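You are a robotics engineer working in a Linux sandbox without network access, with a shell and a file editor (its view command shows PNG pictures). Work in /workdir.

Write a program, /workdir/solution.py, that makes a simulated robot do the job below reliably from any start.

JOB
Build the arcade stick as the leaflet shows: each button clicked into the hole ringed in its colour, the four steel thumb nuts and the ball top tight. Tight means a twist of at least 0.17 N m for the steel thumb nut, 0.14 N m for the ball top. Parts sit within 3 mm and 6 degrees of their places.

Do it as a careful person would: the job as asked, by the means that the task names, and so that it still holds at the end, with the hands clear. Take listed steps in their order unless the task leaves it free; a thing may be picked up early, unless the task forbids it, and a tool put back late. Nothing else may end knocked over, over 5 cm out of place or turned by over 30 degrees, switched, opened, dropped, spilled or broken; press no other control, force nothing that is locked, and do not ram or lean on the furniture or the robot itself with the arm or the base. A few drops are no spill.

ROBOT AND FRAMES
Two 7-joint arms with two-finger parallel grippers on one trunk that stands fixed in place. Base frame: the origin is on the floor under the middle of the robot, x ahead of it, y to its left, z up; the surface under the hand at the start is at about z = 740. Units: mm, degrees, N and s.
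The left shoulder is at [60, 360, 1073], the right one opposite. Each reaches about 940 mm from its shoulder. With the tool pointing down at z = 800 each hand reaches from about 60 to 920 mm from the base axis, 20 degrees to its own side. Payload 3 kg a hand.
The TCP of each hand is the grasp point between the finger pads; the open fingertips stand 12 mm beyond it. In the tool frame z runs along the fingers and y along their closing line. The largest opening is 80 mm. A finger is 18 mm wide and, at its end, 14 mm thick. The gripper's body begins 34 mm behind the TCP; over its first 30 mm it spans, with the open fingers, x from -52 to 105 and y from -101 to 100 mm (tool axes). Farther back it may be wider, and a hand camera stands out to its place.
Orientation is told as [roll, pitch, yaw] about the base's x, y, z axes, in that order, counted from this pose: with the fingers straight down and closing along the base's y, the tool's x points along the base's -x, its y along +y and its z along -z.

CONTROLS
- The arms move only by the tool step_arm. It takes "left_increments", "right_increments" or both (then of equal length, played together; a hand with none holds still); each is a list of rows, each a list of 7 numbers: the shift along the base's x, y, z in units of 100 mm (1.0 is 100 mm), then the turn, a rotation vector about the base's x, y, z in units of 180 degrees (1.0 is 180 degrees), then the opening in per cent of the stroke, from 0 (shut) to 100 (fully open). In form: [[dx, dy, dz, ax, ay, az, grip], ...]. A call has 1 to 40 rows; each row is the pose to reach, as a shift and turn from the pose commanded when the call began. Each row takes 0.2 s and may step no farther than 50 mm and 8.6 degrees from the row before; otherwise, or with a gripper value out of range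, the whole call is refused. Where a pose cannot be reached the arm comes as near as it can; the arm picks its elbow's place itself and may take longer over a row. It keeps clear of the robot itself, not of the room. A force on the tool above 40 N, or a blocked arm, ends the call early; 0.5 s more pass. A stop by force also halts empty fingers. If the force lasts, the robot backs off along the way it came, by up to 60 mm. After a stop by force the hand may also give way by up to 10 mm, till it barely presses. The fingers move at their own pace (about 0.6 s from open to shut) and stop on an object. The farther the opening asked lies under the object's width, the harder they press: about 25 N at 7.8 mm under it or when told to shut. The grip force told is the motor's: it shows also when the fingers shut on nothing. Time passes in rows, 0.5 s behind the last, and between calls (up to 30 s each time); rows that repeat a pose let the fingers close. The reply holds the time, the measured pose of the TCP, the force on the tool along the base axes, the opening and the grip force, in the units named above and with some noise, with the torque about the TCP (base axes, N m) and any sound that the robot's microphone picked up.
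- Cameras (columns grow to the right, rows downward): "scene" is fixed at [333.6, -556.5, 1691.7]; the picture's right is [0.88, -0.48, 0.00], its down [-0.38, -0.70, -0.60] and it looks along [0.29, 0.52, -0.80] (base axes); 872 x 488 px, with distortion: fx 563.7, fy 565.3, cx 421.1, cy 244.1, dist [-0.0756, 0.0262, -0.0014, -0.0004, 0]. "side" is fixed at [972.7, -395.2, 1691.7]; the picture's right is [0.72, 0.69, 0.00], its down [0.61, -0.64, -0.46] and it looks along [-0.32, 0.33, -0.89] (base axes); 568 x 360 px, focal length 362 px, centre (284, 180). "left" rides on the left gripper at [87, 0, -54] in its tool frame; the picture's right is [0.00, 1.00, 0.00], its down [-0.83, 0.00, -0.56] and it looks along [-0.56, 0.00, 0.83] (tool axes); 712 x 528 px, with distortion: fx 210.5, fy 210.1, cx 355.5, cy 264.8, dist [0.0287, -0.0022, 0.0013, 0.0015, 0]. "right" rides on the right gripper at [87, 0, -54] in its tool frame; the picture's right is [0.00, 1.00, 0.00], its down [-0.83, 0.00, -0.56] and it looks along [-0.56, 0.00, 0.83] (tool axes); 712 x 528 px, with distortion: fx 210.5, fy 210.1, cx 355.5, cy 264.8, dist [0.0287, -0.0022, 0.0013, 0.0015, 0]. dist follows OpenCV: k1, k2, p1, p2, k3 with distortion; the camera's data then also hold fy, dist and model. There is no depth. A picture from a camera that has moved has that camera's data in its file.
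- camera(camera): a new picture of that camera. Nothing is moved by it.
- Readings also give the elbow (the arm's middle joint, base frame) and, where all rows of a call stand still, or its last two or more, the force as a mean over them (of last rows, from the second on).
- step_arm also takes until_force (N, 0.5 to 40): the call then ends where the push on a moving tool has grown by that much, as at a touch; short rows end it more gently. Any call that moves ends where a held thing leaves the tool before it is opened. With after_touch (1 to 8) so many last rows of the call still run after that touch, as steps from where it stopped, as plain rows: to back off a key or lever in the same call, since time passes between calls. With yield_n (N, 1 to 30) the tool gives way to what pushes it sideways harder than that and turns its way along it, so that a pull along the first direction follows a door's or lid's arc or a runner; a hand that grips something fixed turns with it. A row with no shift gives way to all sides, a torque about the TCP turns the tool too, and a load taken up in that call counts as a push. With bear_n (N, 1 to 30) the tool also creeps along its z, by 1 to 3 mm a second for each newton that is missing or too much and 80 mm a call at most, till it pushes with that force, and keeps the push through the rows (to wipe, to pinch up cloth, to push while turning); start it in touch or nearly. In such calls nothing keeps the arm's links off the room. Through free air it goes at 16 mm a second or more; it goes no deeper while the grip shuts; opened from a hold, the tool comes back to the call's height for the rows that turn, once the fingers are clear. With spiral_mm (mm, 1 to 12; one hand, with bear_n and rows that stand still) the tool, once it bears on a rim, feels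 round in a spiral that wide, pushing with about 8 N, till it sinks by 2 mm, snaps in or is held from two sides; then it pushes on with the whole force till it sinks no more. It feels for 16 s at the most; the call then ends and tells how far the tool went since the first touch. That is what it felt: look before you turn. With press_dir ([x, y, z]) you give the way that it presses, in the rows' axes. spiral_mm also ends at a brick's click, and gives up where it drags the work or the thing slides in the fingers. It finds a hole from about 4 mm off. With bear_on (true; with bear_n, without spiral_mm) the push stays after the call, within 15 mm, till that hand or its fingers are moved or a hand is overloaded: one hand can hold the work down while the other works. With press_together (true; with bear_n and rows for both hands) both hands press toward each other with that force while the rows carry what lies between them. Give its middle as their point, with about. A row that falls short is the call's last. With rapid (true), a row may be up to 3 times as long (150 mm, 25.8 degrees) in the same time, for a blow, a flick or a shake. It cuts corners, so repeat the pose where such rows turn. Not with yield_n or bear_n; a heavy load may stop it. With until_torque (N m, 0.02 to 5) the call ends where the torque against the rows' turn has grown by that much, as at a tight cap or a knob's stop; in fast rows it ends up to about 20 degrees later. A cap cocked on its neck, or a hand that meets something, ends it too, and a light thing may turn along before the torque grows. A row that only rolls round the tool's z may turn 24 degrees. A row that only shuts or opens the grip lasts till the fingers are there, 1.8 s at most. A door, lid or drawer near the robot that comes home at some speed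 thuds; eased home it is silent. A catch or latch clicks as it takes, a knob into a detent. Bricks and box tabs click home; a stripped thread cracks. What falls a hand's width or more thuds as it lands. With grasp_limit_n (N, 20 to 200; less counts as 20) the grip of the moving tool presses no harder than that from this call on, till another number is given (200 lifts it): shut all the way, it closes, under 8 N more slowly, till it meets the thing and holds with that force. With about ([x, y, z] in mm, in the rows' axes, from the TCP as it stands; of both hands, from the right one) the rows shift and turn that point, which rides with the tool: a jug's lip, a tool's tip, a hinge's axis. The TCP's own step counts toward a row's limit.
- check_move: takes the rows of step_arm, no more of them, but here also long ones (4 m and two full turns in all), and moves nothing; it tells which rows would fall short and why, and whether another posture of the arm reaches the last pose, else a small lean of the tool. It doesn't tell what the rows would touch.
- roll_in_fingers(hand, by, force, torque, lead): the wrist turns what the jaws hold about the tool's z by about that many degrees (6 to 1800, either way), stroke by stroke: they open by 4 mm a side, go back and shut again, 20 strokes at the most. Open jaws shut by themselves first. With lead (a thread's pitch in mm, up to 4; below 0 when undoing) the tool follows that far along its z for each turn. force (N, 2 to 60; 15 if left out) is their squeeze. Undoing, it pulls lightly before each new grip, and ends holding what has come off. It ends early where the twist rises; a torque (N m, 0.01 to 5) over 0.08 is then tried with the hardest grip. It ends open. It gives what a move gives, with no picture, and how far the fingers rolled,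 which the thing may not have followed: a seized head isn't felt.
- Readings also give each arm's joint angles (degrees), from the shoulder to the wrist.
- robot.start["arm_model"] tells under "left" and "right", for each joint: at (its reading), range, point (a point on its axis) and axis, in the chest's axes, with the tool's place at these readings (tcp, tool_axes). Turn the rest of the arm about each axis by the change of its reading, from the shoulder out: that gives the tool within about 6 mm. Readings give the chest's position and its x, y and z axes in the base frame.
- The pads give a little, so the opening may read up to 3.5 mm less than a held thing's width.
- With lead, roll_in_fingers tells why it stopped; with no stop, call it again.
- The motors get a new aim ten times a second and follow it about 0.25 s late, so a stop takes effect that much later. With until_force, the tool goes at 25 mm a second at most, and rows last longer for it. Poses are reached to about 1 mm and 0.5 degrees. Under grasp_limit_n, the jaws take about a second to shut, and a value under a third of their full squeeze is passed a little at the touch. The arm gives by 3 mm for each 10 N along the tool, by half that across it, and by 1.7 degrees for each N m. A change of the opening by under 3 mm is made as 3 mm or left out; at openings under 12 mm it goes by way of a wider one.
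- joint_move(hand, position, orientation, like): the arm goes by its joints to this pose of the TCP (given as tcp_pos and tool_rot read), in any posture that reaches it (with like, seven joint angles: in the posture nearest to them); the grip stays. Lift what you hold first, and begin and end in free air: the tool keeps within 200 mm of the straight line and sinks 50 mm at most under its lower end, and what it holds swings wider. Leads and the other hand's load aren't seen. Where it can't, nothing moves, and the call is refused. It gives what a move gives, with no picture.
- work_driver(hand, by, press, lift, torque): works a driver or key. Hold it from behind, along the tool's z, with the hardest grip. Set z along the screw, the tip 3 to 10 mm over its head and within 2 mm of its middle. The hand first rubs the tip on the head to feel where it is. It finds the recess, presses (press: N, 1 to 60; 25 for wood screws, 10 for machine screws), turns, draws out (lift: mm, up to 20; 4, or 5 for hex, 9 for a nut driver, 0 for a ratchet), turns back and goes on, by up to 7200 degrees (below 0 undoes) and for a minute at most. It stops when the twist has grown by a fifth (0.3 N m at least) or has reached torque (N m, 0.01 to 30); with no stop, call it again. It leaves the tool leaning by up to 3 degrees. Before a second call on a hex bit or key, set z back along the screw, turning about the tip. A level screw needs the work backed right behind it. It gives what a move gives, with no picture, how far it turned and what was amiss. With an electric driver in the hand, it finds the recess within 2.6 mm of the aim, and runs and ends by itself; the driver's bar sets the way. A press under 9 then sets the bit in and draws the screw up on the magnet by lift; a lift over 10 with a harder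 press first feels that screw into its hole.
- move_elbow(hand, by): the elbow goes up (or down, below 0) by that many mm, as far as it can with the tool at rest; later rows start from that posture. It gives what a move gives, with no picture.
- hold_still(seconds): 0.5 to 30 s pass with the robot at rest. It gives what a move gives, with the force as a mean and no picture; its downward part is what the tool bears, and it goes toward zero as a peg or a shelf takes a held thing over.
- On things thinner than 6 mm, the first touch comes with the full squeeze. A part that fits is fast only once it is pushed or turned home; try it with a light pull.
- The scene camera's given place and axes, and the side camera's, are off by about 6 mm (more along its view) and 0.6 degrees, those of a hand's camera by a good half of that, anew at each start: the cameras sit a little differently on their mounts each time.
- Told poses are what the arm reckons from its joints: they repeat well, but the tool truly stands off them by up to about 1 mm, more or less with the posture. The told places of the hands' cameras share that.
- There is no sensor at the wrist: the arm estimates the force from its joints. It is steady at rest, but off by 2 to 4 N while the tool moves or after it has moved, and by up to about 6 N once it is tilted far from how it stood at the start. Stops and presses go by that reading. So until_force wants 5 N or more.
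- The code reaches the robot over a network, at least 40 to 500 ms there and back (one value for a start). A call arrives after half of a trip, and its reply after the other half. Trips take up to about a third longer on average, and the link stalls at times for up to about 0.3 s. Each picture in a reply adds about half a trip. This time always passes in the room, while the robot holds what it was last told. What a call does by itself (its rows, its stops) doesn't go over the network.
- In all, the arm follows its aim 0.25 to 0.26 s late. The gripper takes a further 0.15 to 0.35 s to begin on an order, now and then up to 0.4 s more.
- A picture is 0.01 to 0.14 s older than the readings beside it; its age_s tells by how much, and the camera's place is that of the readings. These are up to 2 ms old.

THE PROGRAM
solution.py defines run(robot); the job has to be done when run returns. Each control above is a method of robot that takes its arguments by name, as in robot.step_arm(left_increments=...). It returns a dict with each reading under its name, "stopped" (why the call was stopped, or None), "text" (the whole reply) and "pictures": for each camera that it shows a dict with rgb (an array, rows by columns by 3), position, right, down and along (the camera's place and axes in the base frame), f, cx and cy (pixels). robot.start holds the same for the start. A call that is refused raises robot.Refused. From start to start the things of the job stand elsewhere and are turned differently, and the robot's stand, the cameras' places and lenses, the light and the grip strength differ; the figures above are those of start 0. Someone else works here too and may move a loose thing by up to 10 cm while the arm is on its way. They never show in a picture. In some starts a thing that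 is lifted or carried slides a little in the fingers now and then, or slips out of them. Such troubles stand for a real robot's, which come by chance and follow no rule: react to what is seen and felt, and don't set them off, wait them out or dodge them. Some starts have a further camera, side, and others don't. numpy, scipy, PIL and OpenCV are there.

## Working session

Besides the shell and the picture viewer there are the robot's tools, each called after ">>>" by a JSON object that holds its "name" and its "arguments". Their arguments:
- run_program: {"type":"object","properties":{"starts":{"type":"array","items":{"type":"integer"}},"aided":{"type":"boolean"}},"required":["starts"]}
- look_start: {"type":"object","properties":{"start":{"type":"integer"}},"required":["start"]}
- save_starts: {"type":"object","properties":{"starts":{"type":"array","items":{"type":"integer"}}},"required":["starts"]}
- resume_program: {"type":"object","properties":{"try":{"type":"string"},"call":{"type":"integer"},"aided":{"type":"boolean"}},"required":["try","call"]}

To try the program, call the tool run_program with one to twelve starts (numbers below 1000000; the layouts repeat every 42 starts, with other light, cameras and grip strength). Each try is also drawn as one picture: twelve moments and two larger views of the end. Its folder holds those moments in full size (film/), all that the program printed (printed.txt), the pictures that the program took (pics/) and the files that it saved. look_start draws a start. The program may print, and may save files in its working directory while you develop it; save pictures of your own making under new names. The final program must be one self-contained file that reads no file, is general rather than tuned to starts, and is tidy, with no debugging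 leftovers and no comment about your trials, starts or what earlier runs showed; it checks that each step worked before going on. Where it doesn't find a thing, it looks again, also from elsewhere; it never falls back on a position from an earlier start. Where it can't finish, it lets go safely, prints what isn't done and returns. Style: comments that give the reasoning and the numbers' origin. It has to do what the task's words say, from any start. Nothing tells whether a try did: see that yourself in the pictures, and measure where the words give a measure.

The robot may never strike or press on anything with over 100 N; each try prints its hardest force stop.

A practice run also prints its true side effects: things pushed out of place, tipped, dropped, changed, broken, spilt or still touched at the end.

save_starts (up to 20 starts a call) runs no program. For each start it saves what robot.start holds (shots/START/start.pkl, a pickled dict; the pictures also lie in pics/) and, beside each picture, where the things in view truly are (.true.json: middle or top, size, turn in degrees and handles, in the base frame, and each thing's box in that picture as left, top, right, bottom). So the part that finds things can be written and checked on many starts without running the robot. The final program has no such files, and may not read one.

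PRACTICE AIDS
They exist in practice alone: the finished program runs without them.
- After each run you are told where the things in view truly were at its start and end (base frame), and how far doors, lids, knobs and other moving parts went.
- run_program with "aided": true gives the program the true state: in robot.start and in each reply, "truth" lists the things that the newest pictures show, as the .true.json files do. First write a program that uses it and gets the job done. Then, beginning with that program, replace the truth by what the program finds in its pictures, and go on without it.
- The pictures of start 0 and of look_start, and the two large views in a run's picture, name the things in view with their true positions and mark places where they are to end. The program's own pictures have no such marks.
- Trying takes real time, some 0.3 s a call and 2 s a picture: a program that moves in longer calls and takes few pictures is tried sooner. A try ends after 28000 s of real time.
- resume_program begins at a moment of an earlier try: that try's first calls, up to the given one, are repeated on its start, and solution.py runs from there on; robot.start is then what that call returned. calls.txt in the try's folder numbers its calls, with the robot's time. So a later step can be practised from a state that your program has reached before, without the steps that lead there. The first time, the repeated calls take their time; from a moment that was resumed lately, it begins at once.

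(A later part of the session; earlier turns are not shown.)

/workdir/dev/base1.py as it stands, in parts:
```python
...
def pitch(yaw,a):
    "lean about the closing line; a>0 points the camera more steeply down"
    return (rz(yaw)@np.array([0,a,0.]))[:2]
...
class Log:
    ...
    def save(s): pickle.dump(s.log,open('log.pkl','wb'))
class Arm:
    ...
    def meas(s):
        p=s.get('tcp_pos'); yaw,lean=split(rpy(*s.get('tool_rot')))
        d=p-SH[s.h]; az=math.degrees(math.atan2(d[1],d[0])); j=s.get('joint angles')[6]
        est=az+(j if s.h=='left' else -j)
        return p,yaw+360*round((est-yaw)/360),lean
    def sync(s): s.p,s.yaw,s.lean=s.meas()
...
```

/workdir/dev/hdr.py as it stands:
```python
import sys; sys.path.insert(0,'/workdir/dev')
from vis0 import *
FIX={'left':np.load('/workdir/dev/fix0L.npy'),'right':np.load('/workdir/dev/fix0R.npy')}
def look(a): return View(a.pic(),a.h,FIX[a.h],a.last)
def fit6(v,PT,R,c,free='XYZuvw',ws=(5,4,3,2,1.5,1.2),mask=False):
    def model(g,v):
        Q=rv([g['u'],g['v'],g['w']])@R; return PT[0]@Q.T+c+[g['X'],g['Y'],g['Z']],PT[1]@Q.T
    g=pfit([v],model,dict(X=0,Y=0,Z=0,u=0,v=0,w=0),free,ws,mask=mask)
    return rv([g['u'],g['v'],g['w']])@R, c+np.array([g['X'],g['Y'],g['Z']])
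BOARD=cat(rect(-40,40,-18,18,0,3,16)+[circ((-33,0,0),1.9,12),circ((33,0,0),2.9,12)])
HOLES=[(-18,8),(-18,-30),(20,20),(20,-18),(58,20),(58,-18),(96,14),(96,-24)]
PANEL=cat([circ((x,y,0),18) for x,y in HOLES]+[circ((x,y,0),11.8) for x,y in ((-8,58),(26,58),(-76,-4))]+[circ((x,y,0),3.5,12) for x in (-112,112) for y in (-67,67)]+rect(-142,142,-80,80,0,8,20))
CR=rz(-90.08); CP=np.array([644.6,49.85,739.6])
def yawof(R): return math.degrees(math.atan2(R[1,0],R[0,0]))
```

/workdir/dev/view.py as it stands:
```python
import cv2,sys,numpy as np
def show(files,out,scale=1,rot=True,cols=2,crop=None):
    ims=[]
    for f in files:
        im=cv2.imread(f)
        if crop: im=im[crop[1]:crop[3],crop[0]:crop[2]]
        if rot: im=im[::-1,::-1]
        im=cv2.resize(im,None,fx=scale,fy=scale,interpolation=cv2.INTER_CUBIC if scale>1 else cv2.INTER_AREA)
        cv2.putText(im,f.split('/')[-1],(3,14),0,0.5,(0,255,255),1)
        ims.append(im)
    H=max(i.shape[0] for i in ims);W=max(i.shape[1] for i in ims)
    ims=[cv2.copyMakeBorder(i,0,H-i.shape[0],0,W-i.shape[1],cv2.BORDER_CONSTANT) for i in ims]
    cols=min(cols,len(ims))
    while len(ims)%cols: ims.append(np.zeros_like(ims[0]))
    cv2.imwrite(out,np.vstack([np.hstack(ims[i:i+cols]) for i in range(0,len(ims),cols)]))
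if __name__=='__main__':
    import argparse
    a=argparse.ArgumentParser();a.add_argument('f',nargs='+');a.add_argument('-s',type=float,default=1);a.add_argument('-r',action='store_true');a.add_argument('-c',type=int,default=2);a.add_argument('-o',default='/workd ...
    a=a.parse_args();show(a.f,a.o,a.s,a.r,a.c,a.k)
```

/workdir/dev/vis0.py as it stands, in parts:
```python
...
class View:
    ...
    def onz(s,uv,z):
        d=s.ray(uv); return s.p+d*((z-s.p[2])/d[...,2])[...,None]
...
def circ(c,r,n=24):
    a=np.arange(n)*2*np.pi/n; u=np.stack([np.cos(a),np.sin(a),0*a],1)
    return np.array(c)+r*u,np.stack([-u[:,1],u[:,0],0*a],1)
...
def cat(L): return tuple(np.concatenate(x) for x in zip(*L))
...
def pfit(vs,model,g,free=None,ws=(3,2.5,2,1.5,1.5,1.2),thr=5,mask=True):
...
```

```bash
cd /workdir && cut -c1-200 runs/022_start0/printed.txt | head -42; python3 dev/view.py $(ls runs/022_start0/pics/*right.png | tail -8) -r -c 4 -k 256 230 456 430 -s 2.3
```

```text
1 r go [577.7 -61.7 871.1] -100.3 -> [577.9 -62.1 870.4] -100.3 [-0.14  0.33] F [-0.8  0.1 -0.2] M [-0.01 -0.18 -0.08] w 36.0 0.2 t 334.6
2 r go [ 597. -183.  860.] 0.0 -> [ 596.9 -182.8  859.2] 0.1 [ 0.1 -0.2] F [-0.2  1.3 -0.1] M [-0.18  0.01  0.02] w 36.0 0.0 t 338.0
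3 r go [ 597. -183.  785.] 0.0 -> [ 597.4 -183.5  785. ] 0.0 [ 0.1 -0.2] F [-0.5  0.9 -0.3] M [-0.14 -0.04  0.01] w 36.0 0.1 t 339.4
4 pic
{'X': -0.66, 'Y': 0.09} 0.173 47
5 r go [ 596.34 -182.91  758.  ] 0.0 -> [ 596.9 -183.5  757.7] 0.1 [ 0.1 -0.2] F [-0.1  0.5 -1.3] M [-0.13 -0.11  0.08] w 36.0 0.1 t 341.2
6 r go [ 596.34 -182.91  750.  ] 0.0 -> [ 596.5 -182.8  755.4] 0.1 [ 0.2 -0.2] F [-0.4  0.7 -0.4] M [-0.23  0.05  0.24] w 36.0 0.1 t 342.8 stopped in row 3 (right hand): the force on the tool changed 
7 r go [ 596.5 -182.8  756.1] 0.1 -> [ 596.5 -182.7  755.4] 0.1 [ 0.2 -0.2] F [-0.1  1.2 -1.3] M [-0.3   0.04  0.21] w 21.6 25.0 t 345.0
8 r go [ 596.5 -182.8  846.1] 0.1 -> [ 596.8 -182.9  845.2] 0.1 [ 0.1 -0.1] F [-0.2  1.  -2.2] M [-0.21 -0.04 -0.02] w 21.6 24.9 t 346.3
9 r go [ 653.97 -122.92  844.6 ] 100.1 -> [ 654.3 -123.1  844.8] 99.7 [ 0.21 -0.06] F [0.  0.4 0.3] M [-0.2  -0.1  -0.02] w 21.6 24.7 t 349.8
10 r go [711.44 -63.04 843.1 ] 200.0 -> [711.8 -63.8 842.6] 199.7 [ 0.23 -0.34] F [-1.2  0.8 -1.1] M [-0.33 -0.26  0.06] w 21.6 25.0 t 353.2
11 r go [711.44 -63.04 823.1 ] 200.0 -> [711.  -62.9 823.3] 199.7 [ 0.23 -0.34] F [-0.1  1.2 -0.9] M [-0.29  0.   -0.08] w 21.6 24.6 t 354.4
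12 pic
{'X': -0.72, 'Y': -0.82} 0.373 45
inhand [-0.72 -0.82 -2.7 ]
{'X': 0.06, 'Y': 0.6, 'w': 0.02} 0.156 210
[644.66  49.65 789.6 ] -90.05845902219976
13 r go [712.27 -61.61 813.1 ] 200.0 -> [712.5 -61.5 812.7] 199.7 [ 0.2  -0.25] F [-1.2  0.5 -0.8] M [-0.23 -0.06  0.2 ] w 21.6 25.0 t 356.2
14 r go [712.27 -61.61 804.1 ] 200.0 -> [712.3 -61.4 811.3] 199.7 [ 0.23 -0.34] F [-0.3  1.1 -0.8] M [-0.23 -0.12  0.29] w 21.4 24.7 t 357.6 stopped in row 3 (right hand): the force on the tool change
15 pic
0 (array([712.4, -62. , 810.8]), 200.7) 365.5 20 None [(76.0, 0, [712.0, -62.0, 802.0])]
1 (array([712.7, -61.9, 810.1]), 200.5) 374.1 25 None [(135.0, 0, [712.0, -62.0, 801.0])]
2 (array([712.6, -61.8, 809.1]), 200.4) 382.9 31 None [(-164.0, 0, [712.0, -62.0, 800.0])]
3 (array([712.5, -62.1, 807.8]), 200.49965093264322) 391.7 36 None [(-104.0, 0, [712.0, -62.0, 799.0])]
4 (array([712.6, -61.9, 807.9]), 200.00026180005236) 400.8 43 None [(-44.0, 0, [712.0, -62.0, 798.0])]
5 (array([712.6, -62.2, 807.1]), 200.20130900823673) 409.5 51 None [(16.0, 0, [712.0, -62.0, 797.0])]
6 (array([712.1, -61.7, 806.4]), 200.20034906735677) 418.4 59 None [(76.0, 0, [712.0, -62.0, 797.0])]
7 (array([712.9, -61.8, 806.1]), 200.3003490673568) 427.2 66 None [(-10.0, 0, [713.0, -62.0, 796.0])]
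8 (array([712.7, -61.8, 805.8]), 200.40104720818445) 435.7 72 None [(-14.0, 0, [712.0, -62.0, 796.0])]
9 (array([712.5, -62.2, 806.2]), 200.6996509326432) 444.4 78 None [(-15.0, 0, [712.0, -63.0, 796.0])]
36 r go [712.5 -62.2 866.2] 200.7 -> [712.1 -61.9 865.8] 200.1 [ 0.14 -0.38] F [-0.2  0.  -1.7] M [-0.09  0.07 -0.15] w 28.1 0.0 t 446.4
37 r go [684.75 -98.1  863.1 ] 100.3 -> [684.1 -97.  863.2] 99.2 [ 0.16 -0.99] F [-0.9  0.4 -0.1] M [-0.29 -0.11  0.01] w 31.0 0.2 t 449.8
38 r go [ 657. -134.  860.] 0.0 -> [ 656.7 -134.3  859.8] -1.1 [-0.01 -0.5 ] F [0.1 1.1 0.6] M [-0.29 -0.06  0.05] w 31.0 0.0 t 453.4
39 r go [ 657. -134.  810.] 0.0 -> [ 657.  -134.1  810.3] -0.8 [-0.01 -0.5 ] F [-0.4  1.1  0.3] M [-0.3  -0.08 -0.01] w 31.0 0.0 t 454.6
40 pic
{'X': -1.45, 'Y': 0.12} 0.433 24
41 r go [ 655.55 -133.88  781.  ] 0.0 -> [ 655.1 -133.8  781.1] -0.8 [-0.01 -0.5 ] F [-0.7  1.  -0.5] M [-0.14  0.02 -0.01] w 31.0 0.1 t 456.4
42 r go [ 655.55 -133.88  773.  ] 0.0 -> [ 655.3 -133.6  777. ] -0.8 [-0.01 -0.5 ] F [-1.   0.5 -0.2] M [-0.01 -0.12  0.11] w 31.0 0.2 t 458.1 stopped in row 4 (right hand): the force on the tool chan
43 pic
44 r go [ 655.3 -133.6  777.5] -0.8 -> [ 655.3 -133.5  777.2] -0.8 [-0.01 -0.5 ] F [-0.8  0.4 -0.2] M [-0.04  0.02  0.06] w 23.2 24.8 t 461.0
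45 pic
46 r go [ 655.3 -133.6  857.5] -0.8 -> [ 655.1 -133.5  856.9] -0.8 [-0.11 -0.4 ] F [-1.   0.7 -0.4] M [-0.16 -0.09 -0.01] w 23.2 24.6 t 462.7
```

View /workdir/pics/m.png

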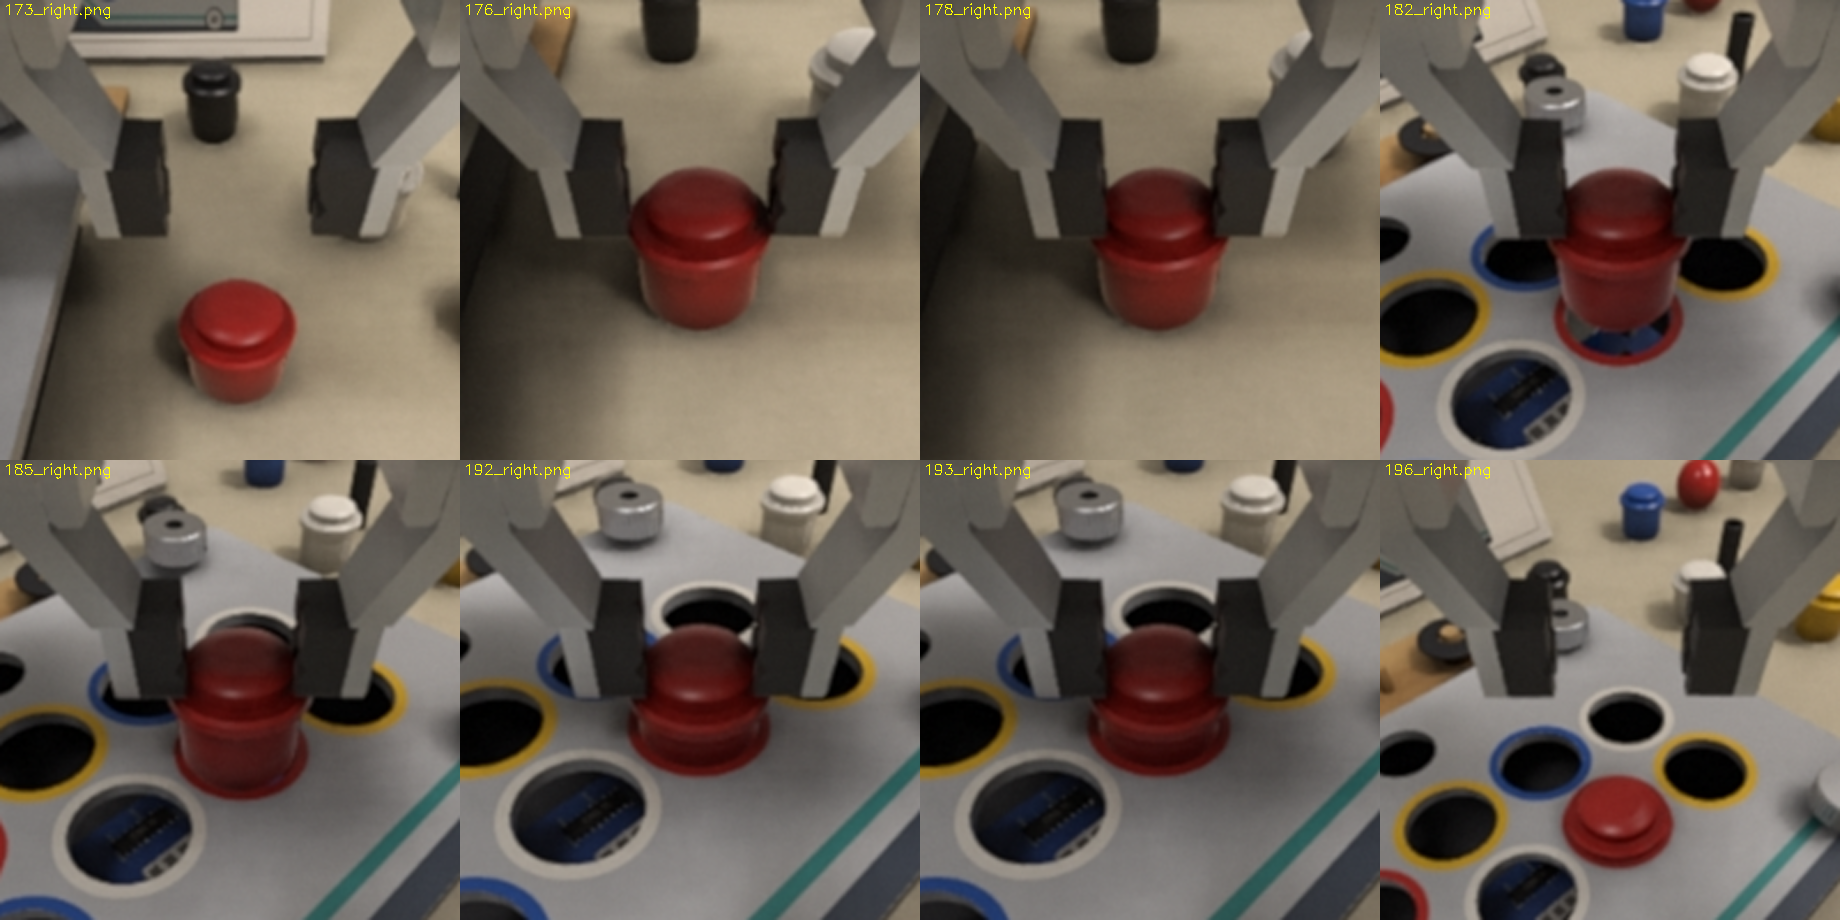

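```bash
cd /workdir && tail -2 runs/022_start0/calls.txt && cat > dev/e1.py <<'EOF'
def tr(robot,name,z=780):
    r=robot.camera(camera='right')
    return [(t['yaw'],t['tilt'],t['centre']) for t in r['truth'] if name in t['name'] and t['centre'][2]>z]
def cfit(v,c,rs,free='XY'):
    return fit6(v,cat([circ((0,0,z),r,24) for r,z in rs]),np.eye(3),np.array(c,float),free,ws=(4,3,2,1.5))[1]
def run(robot):
    robot=Log(robot); t0=time.time()
    R=Arm(robot,'right'); Q,c=CR,CP+[0,-0.8,50]
    h=c+Q@[58,-18,0]; R.go(h+[0,0,30],g=0,hold=2); R.by([0,0,-10],step=2,until_force=5)
    for k in range(6):
        R.by([0,0,-1.5],step=1); 
    R.by([0,0,60]); print(tr(robot,'button'))
    R.go([667,-227,860],0,g=31); R.go([667,-227,781],step=30); R.by([0,0,-8],step=2,until_force=5); R.by([0,0,0.5],g=0,hold=4); R.by([0,0,80])
    h=c+Q@[96,-24,0]; R.go(h+[0,0,70],-45); R.go(h+[0,0,45]); v=look(R); Q,c=fit6(v,PANEL,Q,c,'XYw',mask=True); print(c,yawof(Q))
    h=c+Q@[96,-24,0]; R.go(h+[0,0,39]); R.by([0,0,-20],step=4); R.by([0,0,-12],step=1.5,until_force=25); R.pic()
    print(tr(robot,'button'))
    R.by([0,0,3],g=28,hold=2); R.by([0,0,60]); R.pic()
    robot.save()
    R.go([745,-236,860],-30,g=26); R.go([745,-236,810]); v=look(R); n=cfit(v,[745,-236,775],[(6.75,0)]); R.go([n[0],n[1],774],step=12); R.go(g=0,hold=4); R.by([0,0,110])
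    s=c+Q@[-76,-4,37]; R.go(s+[0,0,60],0); R.go(s+[0,0,40],step=10); R.pic(); R.by([0,0,-60],step=4,until_force=6); R.pic(); R.go(g=26,hold=2); R.by([0,0,60]); print(tr(robot,'sleeve'))
    R.go([798,-54,880],20,pitch(20,0)); R.go([790,-54,810],g=50); R.pic(); 
    robot.save()
EOF
cat dev/hdr.py dev/e1.py > solution.py
```

```text
158 481.1 s step_arm
159 481.5 s camera
```

>>> {"name": "resume_program", "arguments": {"try": "runs/022_start0", "call": 158, "aided": true}}

```text
start 0: the program ran to its end; ended at 543 s after 43 calls; force stops 0; side effects: none; picture: runs/023_start0/film.png
truly, at the start (base frame, mm): lever unit middle [780.0, 168.0, 780.0], turned -93.0 degrees; encoder board middle [819.0, 66.0, 759.0], turned 74.0 degrees; shaft sleeve middle [745.0, -236.0, 757.0], turned 2.0 degrees; dust washer middle [798.0, -54.0, 757.0], turned -91.0 degrees; control panel middle [640.0, 321.0, 768.0], turned -5.0 degrees; steel thumb nut middle [597.0, -183.0, 746.0], turned 176.0 degrees; steel thumb nut middle [502.0, -60.0, 746.0], turned 147.0 degrees; steel thumb nut middle [431.0, -184.0, 746.0], turned 165.0 degrees; steel thumb nut middle [450.0, -83.0, 746.0], turned -133.0 degrees; red arcade button middle [701.0, -300.0, 755.0], turned 42.0 degrees; yellow arcade button middle [667.0, -227.0, 755.0], turned -96.0 degrees; blue arcade button middle [831.0, -246.0, 755.0], turned 111.0 degrees; white arcade button middle [825.0, -371.0, 755.0], turned 86.0 degrees; blue arcade button middle [521.0, -289.0, 755.0], turned 172.0 degrees; white arcade button middle [731.0, -187.0, 755.0], turned 168.0 degrees; red arcade button middle [657.0, -134.0, 755.0], turned -95.0 degrees
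truly, at the end (base frame, mm): lever unit middle [642.0, 125.0, 786.0], turned -90.0 degrees; encoder board middle [641.0, 5.0, 760.0], turned -91.0 degrees; shaft sleeve middle [642.0, 125.0, 801.0], turned 20.0 degrees; dust washer middle [798.0, -54.0, 757.0], turned -91.0 degrees; control panel middle [646.0, 49.0, 788.0], turned -90.0 degrees; steel thumb nut middle [712.0, -63.0, 796.0], turned -22.0 degrees; steel thumb nut middle [578.0, -62.0, 796.0], turned 119.0 degrees; steel thumb nut middle [431.0, -184.0, 746.0], turned 165.0 degrees; steel thumb nut middle [450.0, -83.0, 746.0], turned -133.0 degrees; red arcade button middle [701.0, -300.0, 755.0], turned 42.0 degrees; yellow arcade button middle [622.0, -47.0, 784.0], turned -141.0 degrees; blue arcade button middle [831.0, -246.0, 755.0], turned 111.0 degrees; white arcade button middle [825.0, -371.0, 755.0], turned 86.0 degrees; blue arcade button middle [521.0, -289.0, 755.0], turned 172.0 degrees; white arcade button middle [731.0, -187.0, 755.0], turned 168.0 degrees; red arcade button middle [628.0, -9.0, 784.0], turned -140.0 degrees
7 [-0.07 -0.35] F [3.5 0.4 0.9] M [-0.26 -0.14  0.07] w 23.4 25.2 t 508.3
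21 r go [621.3  -47.19 796.6 ] -45.0 -> [622.2 -47.4 806.1] -44.6 [-0.21 -0.36] F [-4.3 -2.3 18.4] M [-0.4  -0.19  0.09] w 23.4 25.2 t 510.9 heard: snap
22 pic
[(-141.0, 0, [622.0, -47.0, 784.0]), (-140.0, 0, [628.0, -9.0, 784.0])]
24 r go [622.2 -47.4 809.1] -44.6 -> [622.3 -47.  805.9] -44.6 [-0.14 -0.57] F [-0.3  0.9 10.7] M [-0.27 -0.09  0.22] w 29.5 3.2 t 513.8
25 r go [622.2 -47.4 869.1] -44.6 -> [621.3 -47.1 859.5] -44.6 [-0.21 -0.36] F [-0.3  0.2 -0.3] M [-0.08 -0.06 -0.1 ] w 28.3 0.0 t 515.9
26 pic
27 r go [ 745. -236.  860.] -30.0 -> [ 744.7 -235.1  859.8] -30.4 [-0.41 -0.11] F [-0.7 -0.2 -1. ] M [-0.2  -0.21  0.05] w 25.3 0.0 t 519.1
28 r go [ 745. -236.  810.] -30.0 -> [ 744.8 -236.5  810.2] -30.4 [-0.41 -0.11] F [-0.7 -0.5  0.3] M [-0.1  -0.03 -0.13] w 25.3 0.1 t 521.2
29 pic
{'X': -1.88, 'Y': 0.68} 0.173 22
30 r go [ 743.12 -235.32  774.  ] -30.0 -> [ 743.1 -235.4  774.1] -30.4 [-0.41 -0.11] F [-1.5  0.7  0.5] M [-0.25 -0.13 -0.03] w 25.3 0.0 t 523.4
31 r go [ 743.12 -235.32  774.  ] -30.0 -> [ 742.7 -235.6  774.1] -30.4 [-0.41 -0.11] F [-1.6  1.   0.5] M [-0.28  0.03 -0.01] w 12.8 25.0 t 526.1
32 r go [ 743.12 -235.32  884.  ] -30.0 -> [ 742.3 -235.9  884.2] -30.4 [-0.41 -0.11] F [0.1 0.9 0.4] M [-0.2  -0.13  0.21] w 12.8 24.3 t 527.7
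33 r go [641.78 124.75 886.6 ] 0.0 -> [642.  123.6 886.6] -0.2 [-0.3 -0.4] F [-0.5  1.3 -1.2] M [-0.45 -0.05  0.1 ] w 12.8 24.5 t 530.4
34 r go [641.78 124.75 866.6 ] 0.0 -> [641.4 124.1 866.6] -0.2 [-0.2 -0.4] F [-1.8  2.  -0.8] M [-0.42 -0.09  0.05] w 12.8 24.8 t 531.6
35 pic
36 r go [641.78 124.75 806.6 ] 0.0 -> [641.5 124.3 854.3] -0.2 [-0.2 -0.4] F [-1.4  1.1 -0.8] M [-0.22 -0.23  0.07] w 12.6 25.3 t 534.0 stopped in row 5 (right hand): the force on the tool changed by as much as was asked; the commanded pose now lies on the row's line, as far along as the tool got
37 pic
38 r go [641.5 124.3 854.3] -0.2 -> [641.5 124.4 854.3] -0.2 [-0.2 -0.4] F [-1.4  1.1 -0.8] M [-0.22 -0.23  0.06] w 25.6 0.0 t 536.4
39 r go [641.5 124.3 914.3] -0.2 -> [641.7 124.2 914.4] -0.2 [-0.2 -0.4] F [-2.3  1.3 -0.6] M [-0.41 -0.13  0.  ] w 25.6 0.0 t 537.8
[(20.0, 0, [642.0, 125.0, 801.0])]
41 r go [798. -54. 880.] 20.0 -> [798.1 -53.8 879.6] 19.9 [-0.35  0.09] F [ 0.3  0.5 -0.7] M [-0.21 -0.09  0.05] w 25.6 0.1 t 540.8
42 r go [790. -54. 810.] 20.0 -> [789.8 -54.4 809.8] 19.8 [-0.35  0.09] F [-0.5  1.4 -1.4] M [-0.34 -0.12  0.28] w 49.6 0.0 t 542.6
43 pic
```

```bash
cd /workdir && cut -c1-190 runs/023_start0/printed.txt | head -12; python3 dev/view.py $(ls runs/023_start0/pics/*right.png | tail -8) -r -c 4 -k 256 230 456 430 -s 2.3; tail -9 runs/023_start0/calls.txt | tr '\n' ';'
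```

```text
1 r go [626.52  -8.92 819.6 ] -44.8 -> [626.4  -9.6 818.6] -44.8 [-0.28 -0.43] F [-0.1  1.1 -0.8] M [-0.33 -0.09  0.04] w 0.0 18.3 t 481.5
2 r go [626.52  -8.92 809.6 ] -44.8 -> [626.9  -8.7 812.6] -44.8 [-0.28 -0.43] F [-0.6  0.9 -1. ] M [-0.32 -0.04  0.04] w 0.0 18.6 t 483.5 stopped in row 5 (right hand): the force on the too
3 r go [626.9  -8.7 811.1] -44.8 -> [626.8  -8.9 812.5] -44.7 [-0.14 -0.57] F [-0.7  1.5  2.1] M [-0.27 -0.02  0.07] w 0.0 18.8 t 484.8
4 r go [626.9  -8.7 809.6] -44.8 -> [626.9  -8.8 812.4] -44.8 [-0.21 -0.5 ] F [-2.1  0.   4.6] M [-0.29  0.01  0.04] w 0.0 18.4 t 486.0
5 r go [626.9  -8.7 808.1] -44.8 -> [626.9  -8.6 812.3] -44.8 [-0.21 -0.5 ] F [-3.3 -0.6  6.6] M [-0.3   0.01  0.04] w 0.0 18.9 t 487.2
6 r go [626.9  -8.6 810.8] -44.8 -> [626.8  -8.8 811.1] -44.8 [-0.14 -0.57] F [-2.5 -0.1  8.4] M [-0.17 -0.03  0.1 ] w 0.0 18.8 t 488.5 heard: snap
7 r go [626.9  -8.6 809.3] -44.8 -> [626.8  -8.8 811. ] -44.7 [-0.14 -0.42] F [-7.  -2.1 11.9] M [-0.18  0.02  0.11] w 0.0 18.7 t 489.8
8 r go [626.9  -8.6 807.8] -44.8 -> [626.8  -8.8 811. ] -44.7 [-0.07 -0.35] F [-8.6 -3.2 15.8] M [-0.19  0.07  0.1 ] w 0.0 18.6 t 491.0
9 r go [626.9  -8.6 867.8] -44.8 -> [626.6  -9.9 862.7] -44.8 [-0.28 -0.43] F [-0.1  0.2 -0.1] M [-0.05 -0.13  0.04] w 0.0 18.2 t 492.2
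[(-140.0, 0, [628.0, -9.0, 784.0])]
11 r go [ 667. -227.  860.] 0.0 -> [ 666.8 -226.1  860.4] -0.0 [-0.1 -0.2] F [-0.1  2.1 -0.5] M [-0.35  0.04 -0.06] w 31.0 0.2 t 494.8
12 r go [ 667. -227.  781.] 0.0 -> [ 668.2 -225.8  781.7] -0.3 [-0.2 -0.3] F [-1.1  1.2 -0.1] M [-0.37 -0.23  0.09] w 31.0 0.1 t 496.2
193 531.9 s camera;194 534.0 s step_arm;195 534.4 s camera;196 536.4 s step_arm;197 537.8 s step_arm;198 538.2 s camera;199 540.8 s step_arm;200 542.6 s step_arm;201 543.0 s camera;
```

View /workdir/pics/m.png

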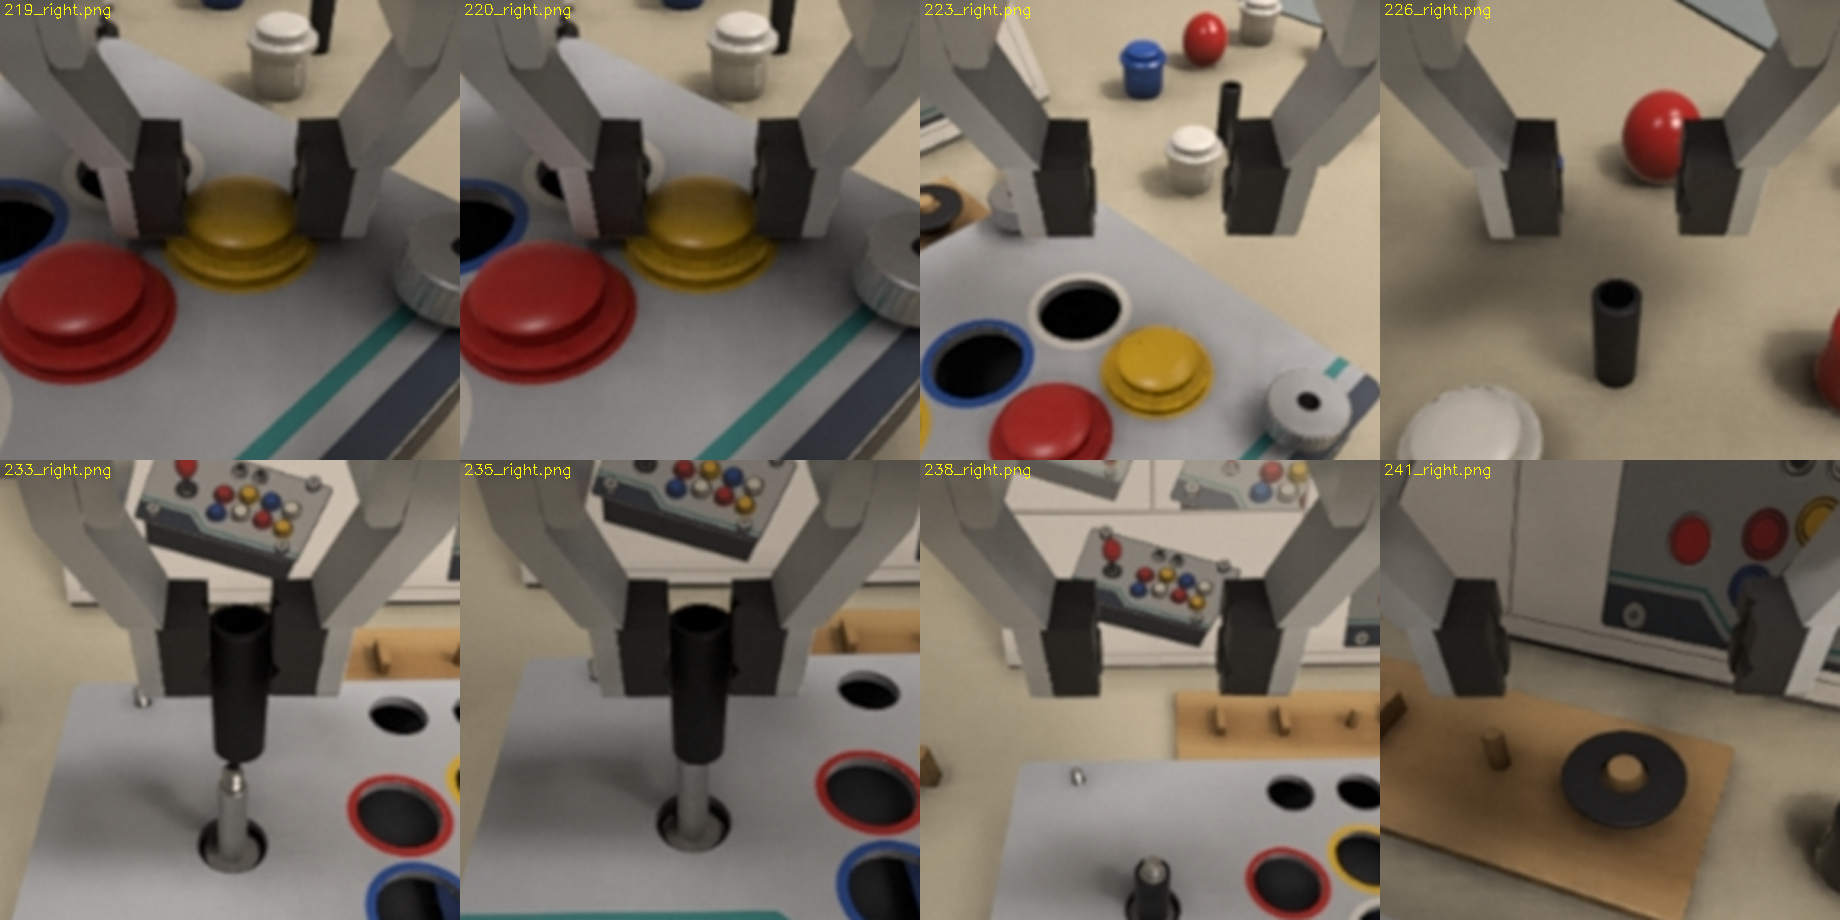

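```bash
cd /workdir && cat > dev/e1.py <<'EOF'
def tr(robot,name,z=780):
    r=robot.camera(camera='right')
    return [(t['yaw'],t['tilt'],t['centre']) for t in r['truth'] if name in t['name'] and t['centre'][2]>z]
def cfit(v,c,rs,free='XY'):
    return fit6(v,cat([circ((0,0,z),r,24) for r,z in rs]),np.eye(3),np.array(c,float),free,ws=(4,3,2,1.5))[1]
def sfit(v,c,free='XY',ws=(8,6,4,3,2,1.5)):
    def model(g,v):
        C=np.array([g['X'],g['Y'],g['Z']]); d=v.p-C; D=np.linalg.norm(d); d/=D; r=g['r']
        a=np.cross(d,[0,0,1.]); a/=np.linalg.norm(a); b=np.cross(d,a); P,T=circ((0,0,0),r*math.sqrt(1-r*r/D/D),40); M=np.array([a,b,d])
        return C+d*r*r/D+P@M,T@M
    g=pfit([v],model,dict(X=c[0],Y=c[1],Z=c[2],r=17.5),free,ws); return np.array([g['X'],g['Y'],g['Z']])
def run(robot):
    robot=Log(robot); t0=time.time()
    R=Arm(robot,'right'); Q,c=CR,CP+[1,-0.8,50]
    v=look(R); w=cfit(v,[798,-54,758],[(19,0)])
    ln=pitch(20,-6)
    R.go([w[0],w[1],785],lean=ln); R.go([w[0],w[1],765],step=5); R.go(g=0,hold=4); R.pic(); R.by([0,0,30],step=8);  R.by([-60,0,70]); v=look(R); print(tr(robot,'washer'))
    s=c+Q@[-76,-4,37]; R.go(s+[0,0,40],0,pitch(0,-6)); v=look(R); Q,c=fit6(v,PANEL,Q,c,'XYw',mask=True); m=R.meas(); n=cfit(v,m[0]+[0,0,-7],[(19,0),(7.3,0)]); print('inhand',n-m[0])
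    s=c+Q@[-76,-4,37]-(n-m[0])*[1,1,0]; R.go(s+[0,0,12],step=10); R.pic(); R.by([0,0,-40],step=3,until_force=6); R.pic(); R.by([0,0,1],g=46,hold=2); R.by([0,0,70]); print(tr(robot,'washer'))
    R.go([600,-330,950],0,(0,0)); v=View(R.pic('scene')); b=v.onz(np.array([595,348.]),756); print(b)
    R.go([b[0],b[1],830],g=50); v=look(R); b=sfit(v,b); R.go([b[0],b[1],795]); v=look(R); b=sfit(v,b);  sfit(v,b,'XYZ')
    R.go([b[0],b[1],759.7],step=8); R.go(g=0,hold=4); R.pic(); R.by([0,0,120])
    s=c+Q@[-76,-4,37]; R.go(s+[0,0,50],200); R.go(s+[0,0,30],step=10); v=look(R); m=R.meas(); n=sfit(v,m[0]+[0,0,-3.7]); print('inhand',n-m[0]); Q,c=fit6(v,PANEL,Q,c,'XYw',mask=True)
    s=c+Q@[-76,-4,37]-(n-m[0])*[1,1,0]; R.go(s+[0,0,23],step=8); R.by([0,0,-12],step=2,until_force=5); R.pic()
    robot.save()
    R.v=False
    for i in range(10):
        rows=[[0,0,0,0,0,0,0]]*(3 if i else 1)+[[0,0,-0.008*k/13,0,0,-23*k/180,0] for k in range(1,14)]
        rows+=[rows[-1]]+[rows[-1][:6]+[41/.8]]*3+[[0,0,-0.008*(i<7),0,0,-23*k/180,41/.8] for k in range(12,-1,-1)]
        R.last=robot.step_arm(right_increments=rows); v=look(R); print(i,R.meas()[0],R.last['stopped'],R.last.get('heard'),end=' '); sfit(v,R.meas()[0]+[0,0,-3.7],'XYZ',(3,2,1.5))
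    R.v=True; R.sync(); R.grip=41; R.by([0,0,60]); R.pic(); R.pic('scene')
    robot.save()
EOF
cat dev/hdr.py dev/e1.py > solution.py
```

```text
(no output)
```

>>> {"name": "resume_program", "arguments": {"try": "runs/023_start0", "call": 200, "aided": true}}

```text
start 0: the program ran to its end; ended at 684 s after 58 calls; force stops 0; side effects: none; picture: runs/024_start0/film.png
truly, at the start (base frame, mm): lever unit middle [780.0, 168.0, 780.0], turned -93.0 degrees; encoder board middle [819.0, 66.0, 759.0], turned 74.0 degrees; shaft sleeve middle [745.0, -236.0, 757.0], turned 2.0 degrees; dust washer middle [798.0, -54.0, 757.0], turned -91.0 degrees; control panel middle [640.0, 321.0, 768.0], turned -5.0 degrees; steel thumb nut middle [597.0, -183.0, 746.0], turned 176.0 degrees; steel thumb nut middle [502.0, -60.0, 746.0], turned 147.0 degrees; steel thumb nut middle [431.0, -184.0, 746.0], turned 165.0 degrees; steel thumb nut middle [450.0, -83.0, 746.0], turned -133.0 degrees; red arcade button middle [701.0, -300.0, 755.0], turned 42.0 degrees; yellow arcade button middle [667.0, -227.0, 755.0], turned -96.0 degrees; blue arcade button middle [831.0, -246.0, 755.0], turned 111.0 degrees; white arcade button middle [825.0, -371.0, 755.0], turned 86.0 degrees; blue arcade button middle [521.0, -289.0, 755.0], turned 172.0 degrees; white arcade button middle [731.0, -187.0, 755.0], turned 168.0 degrees; red arcade button middle [657.0, -134.0, 755.0], turned -95.0 degrees
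truly, at the end (base frame, mm): lever unit middle [642.0, 125.0, 786.0], turned -90.0 degrees; encoder board middle [641.0, 5.0, 760.0], turned -91.0 degrees; shaft sleeve middle [643.0, 125.0, 801.0], turned 21.0 degrees; dust washer middle [643.0, 126.0, 791.0], turned -110.0 degrees; control panel middle [646.0, 49.0, 788.0], turned -90.0 degrees; steel thumb nut middle [712.0, -63.0, 796.0], turned -22.0 degrees; steel thumb nut middle [578.0, -62.0, 796.0], turned 119.0 degrees; steel thumb nut middle [431.0, -184.0, 746.0], turned 165.0 degrees; steel thumb nut middle [450.0, -83.0, 746.0], turned -133.0 degrees; red arcade button middle [701.0, -300.0, 755.0], turned 42.0 degrees; yellow arcade button middle [622.0, -47.0, 784.0], turned -141.0 degrees; blue arcade button middle [831.0, -246.0, 755.0], turned 111.0 degrees; white arcade button middle [825.0, -371.0, 755.0], turned 86.0 degrees; blue arcade button middle [521.0, -289.0, 755.0], turned 172.0 degrees; white arcade button middle [731.0, -187.0, 755.0], turned 168.0 degrees; red arcade button middle [628.0, -9.0, 784.0], turned -140.0 degrees
6
{'X': 832.81, 'Y': -310.84, 'Z': 751.13} 0.188 38
25 r go [ 829.06 -310.07  759.7 ] 0.0 -> [ 828.8 -309.9  759.8] -0.2 [-0.2  0.2] F [ 0.   1.4 -1.2] M [-0.04  0.09 -0.01] w 50.5 0.2 t 575.1
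26 r go [ 829.06 -310.07  759.7 ] 0.0 -> [ 828.7 -310.   759.7] -0.3 [-0.2  0.2] F [-0.1  1.4 -1.2] M [-0.05  0.07 -0.01] w 31.9 25.5 t 577.5
27 pic
28 r go [ 829.06 -310.07  879.7 ] 0.0 -> [ 828.6 -310.   879.8] -0.2 [-0.2  0.3] F [ 0.5  0.9 -1.1] M [-0.2   0.13  0.05] w 31.9 25.2 t 579.5
29 r go [734.74 -92.62 878.15] 100.0 -> [734.  -93.1 878. ] 99.4 [-0.07 -0.21] F [-0.9 -0.6 -1.1] M [-0.12 -0.19  0.09] w 31.9 24.5 t 583.1
30 r go [640.42 124.83 876.6 ] 200.0 -> [639.5 125.2 876.5] 199.6 [ 0.07 -0.19] F [ 0.2 -0.2 -1. ] M [ 0.13  0.04 -0.16] w 31.9 25.6 t 586.5
31 r go [640.42 124.83 856.6 ] 200.0 -> [640.2 124.8 856.9] 200.0 [ 0.16 -0.15] F [-0.6  0.9 -0.9] M [-0.06 -0.18  0.13] w 31.9 24.9 t 587.8
32 pic
{'X': 642.64, 'Y': 125.14} 0.471 33
inhand [ 2.44  0.34 -3.7 ]
{'X': 0.23, 'Y': -0.05, 'w': -0.16} 0.211 271
33 r go [638.41 124.45 849.6 ] 200.0 -> [638.8 124.7 849.9] 199.9 [ 0.16 -0.15] F [ 0.1  1.3 -0.4] M [-0.32  0.05  0.16] w 31.9 25.3 t 589.5
34 r go [638.41 124.45 837.6 ] 200.0 -> [638.  125.1 846.8] 200.0 [ 0.16 -0.15] F [-0.4  0.5 -0.2] M [-0.33 -0.05  0.09] w 31.9 25.3 t 591.4 stopped in row 5 (right hand): the force on the tool changed by as much as was asked; the commanded pose now lies on the row's line, as far along as the tool got
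35 pic
37 pic
0 [638.2 124.5 845.8] None None {'X': 636.18, 'Y': 124.76, 'Z': 841.77} 0.318 11
39 pic
1 [638.1 124.7 845.2] None None {'X': 634.96, 'Y': 124.3, 'Z': 840.43} 0.284 15
41 pic
2 [638.1 123.8 844.6] None None {'X': 637.19, 'Y': 125.36, 'Z': 840.79} 0.43 10
43 pic
3 [638.5 124.5 843.6] None None {'X': 637.78, 'Y': 124.96, 'Z': 841.19} 0.366 9
45 pic
4 [638.1 124.9 843.3] None None {'X': 637.84, 'Y': 125.65, 'Z': 840.65} 0.404 11
47 pic
5 [638.3 124.7 842.1] None None {'X': 637.08, 'Y': 125.37, 'Z': 836.99} 0.512 16
49 pic
6 [638.5 124.8 841.7] None None {'X': 637.55, 'Y': 125.65, 'Z': 837.12} 0.255 15
51 pic
7 [638.  124.9 841.3] None None {'X': 637.36, 'Y': 125.28, 'Z': 837.28} 0.328 13
53 pic
8 [638.2 124.9 841.6] None None {'X': 635.7, 'Y': 124.82, 'Z': 835.36} 0.498 13
55 pic
9 [638.2 124.7 841.5] None None {'X': 635.92, 'Y': 125.12, 'Z': 835.99} 0.316 15
56 r go [638.2 124.7 901.5] 200.1 -> [637.7 124.9 901.4] 199.8 [ 0.13 -0.06] F [ 0.1  0.  -0.3] M [-0.1   0.   -0.15] w 41.4 0.0 t 682.3
57 pic
58 pic
```

```bash
cd /workdir && cut -c1-170 runs/024_start0/printed.txt | head -34 | grep -v pic; python3 dev/view.py $(ls runs/024_start0/pics/*right.png | sed -n '2p;3p;5p;7p;8p;12p;13p;14p;15p;18p;24p;25p') -r -c 6 -k 276 230 436 430 -s 2
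```

```text
{'X': -1.84, 'Y': -0.58} 0.231 24
2 r go [796.16 -54.58 785.  ] 19.8 -> [795.7 -54.4 783.8] 19.9 [ 1.85 -5.71] F [0.3 1.  0. ] M [-0.35  0.06  0.21] w 49.6 0.2 t 545.1
3 r go [796.16 -54.58 765.  ] 19.8 -> [795.9 -54.  765.2] 19.8 [ 1.88 -5.81] F [-0.2  1.1 -0.7] M [-0.24  0.13 -0.02] w 49.6 0.1 t 547.4
4 r go [796.16 -54.58 765.  ] 19.8 -> [795.9 -54.1 765. ] 19.8 [ 1.94 -5.68] F [-0.2  1.2 -0.7] M [-0.23  0.13 -0.02] w 36.4 24.5 t 549.7
6 r go [796.16 -54.58 795.  ] 19.8 -> [796.2 -54.2 794.5] 19.8 [ 1.84 -5.71] F [-0.5  1.2 -0.3] M [-0.23  0.02  0.01] w 36.4 25.0 t 551.9
7 r go [736.16 -54.58 865.  ] 19.8 -> [736.1 -54.8 863.2] 19.8 [ 1.81 -5.62] F [-0.2 -0.1 -0.6] M [-0.35 -0.12  0.  ] w 36.4 24.6 t 553.3
[(-91.0, 1, [738.0, -54.0, 857.0])]
10 r go [641.71 125.06 866.6 ] 0.0 -> [642.3 124.7 866.3] 0.3 [ 0.03 -6.  ] F [ 0.2  1.2 -1.1] M [-0.19 -0.08  0.11] w 36.4 24.9 t 556.2
{'X': -1.35, 'Y': -0.23, 'w': -0.04} 0.279 308
{'X': 1.08, 'Y': 0.39} 0.225 28
inhand [ 1.08  0.39 -7.  ]
12 r go [639.34 124.44 838.6 ] 0.0 -> [639.1 124.5 838. ] 0.4 [ 0.04 -6.  ] F [-0.5  1.1 -0.3] M [-0.08  0.03  0.34] w 36.4 24.8 t 558.2
14 r go [639.34 124.44 798.6 ] 0.0 -> [640.  124.9 826.7] 0.4 [ 0.24 -6.2 ] F [-1.3  1.1 -0.6] M [-0.2  -0.06  0.09] w 36.4 25.3 t 561.1 stopped in row 7 (right hand): th
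16 r go [640.  124.9 827.7] 0.4 -> [639.7 124.6 827.7] 0.4 [ 0.24 -6.2 ] F [-0.7  0.3 -1. ] M [-0.21  0.04  0.15] w 46.5 0.0 t 563.1
17 r go [640.  124.9 897.7] 0.4 -> [639.5 124.5 897.8] 0.4 [ 0.24 -6.2 ] F [ 0.3  1.  -0.8] M [-0.1  -0.01  0.09] w 46.5 0.1 t 564.4
[(-110.0, 0, [641.0, 125.0, 791.0])]
19 r go [ 600. -330.  950.] 0.0 -> [ 599.3 -330.4  950.3] -0.3 [-0.1 -0.1] F [-0.2  0.2 -1.1] M [-0.15  0.11  0.15] w 46.5 0.1 t 568.2
[ 834.06 -306.98  756.  ]
21 r go [ 834.06 -306.98  830.  ] 0.0 -> [ 833.  -307.   830.1] -0.2 [-0.2  0.4] F [ 0.2  0.8 -1.1] M [-0.11  0.12 -0.09] w 50.5 0.1 t 570.9
{'X': 828.93, 'Y': -311.79} 0.401 24
23 r go [ 828.93 -311.79  795.  ] 0.0 -> [ 828.6 -312.   795.7] -0.3 [-0.2  0.2] F [-0.3  0.6 -1. ] M [-0.33 -0.17  0.04] w 50.5 0.0 t 572.6
{'X': 829.06, 'Y': -310.07} 0.295 26
{'X': 832.81, 'Y': -310.84, 'Z': 751.13} 0.188 38
25 r go [ 829.06 -310.07  759.7 ] 0.0 -> [ 828.8 -309.9  759.8] -0.2 [-0.2  0.2] F [ 0.   1.4 -1.2] M [-0.04  0.09 -0.01] w 50.5 0.2 t 575.1
26 r go [ 829.06 -310.07  759.7 ] 0.0 -> [ 828.7 -310.   759.7] -0.3 [-0.2  0.2] F [-0.1  1.4 -1.2] M [-0.05  0.07 -0.01] w 31.9 25.5 t 577.5
```

View /workdir/pics/m.png

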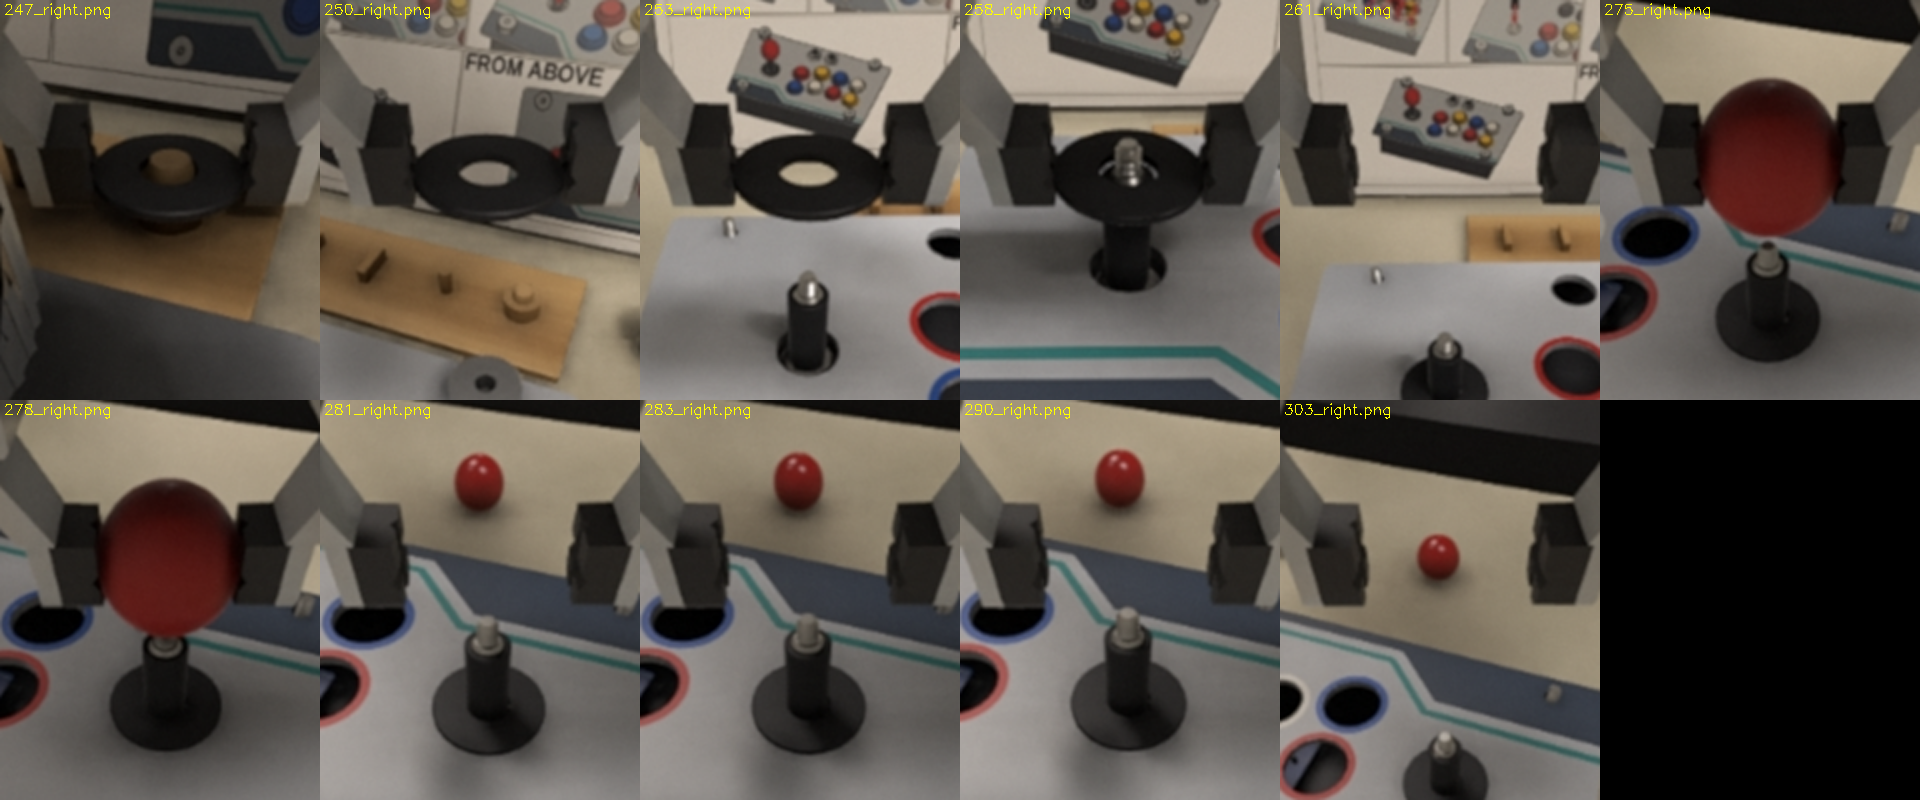

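```bash
cd /workdir
python3 dev/view.py $(for s in 1 2 3 4 5 6 7 8 9 10 11 12; do echo shots/$s/pics/000_right.png; done) -r -c 4 -s 0.68
```

```text
(no output)
```

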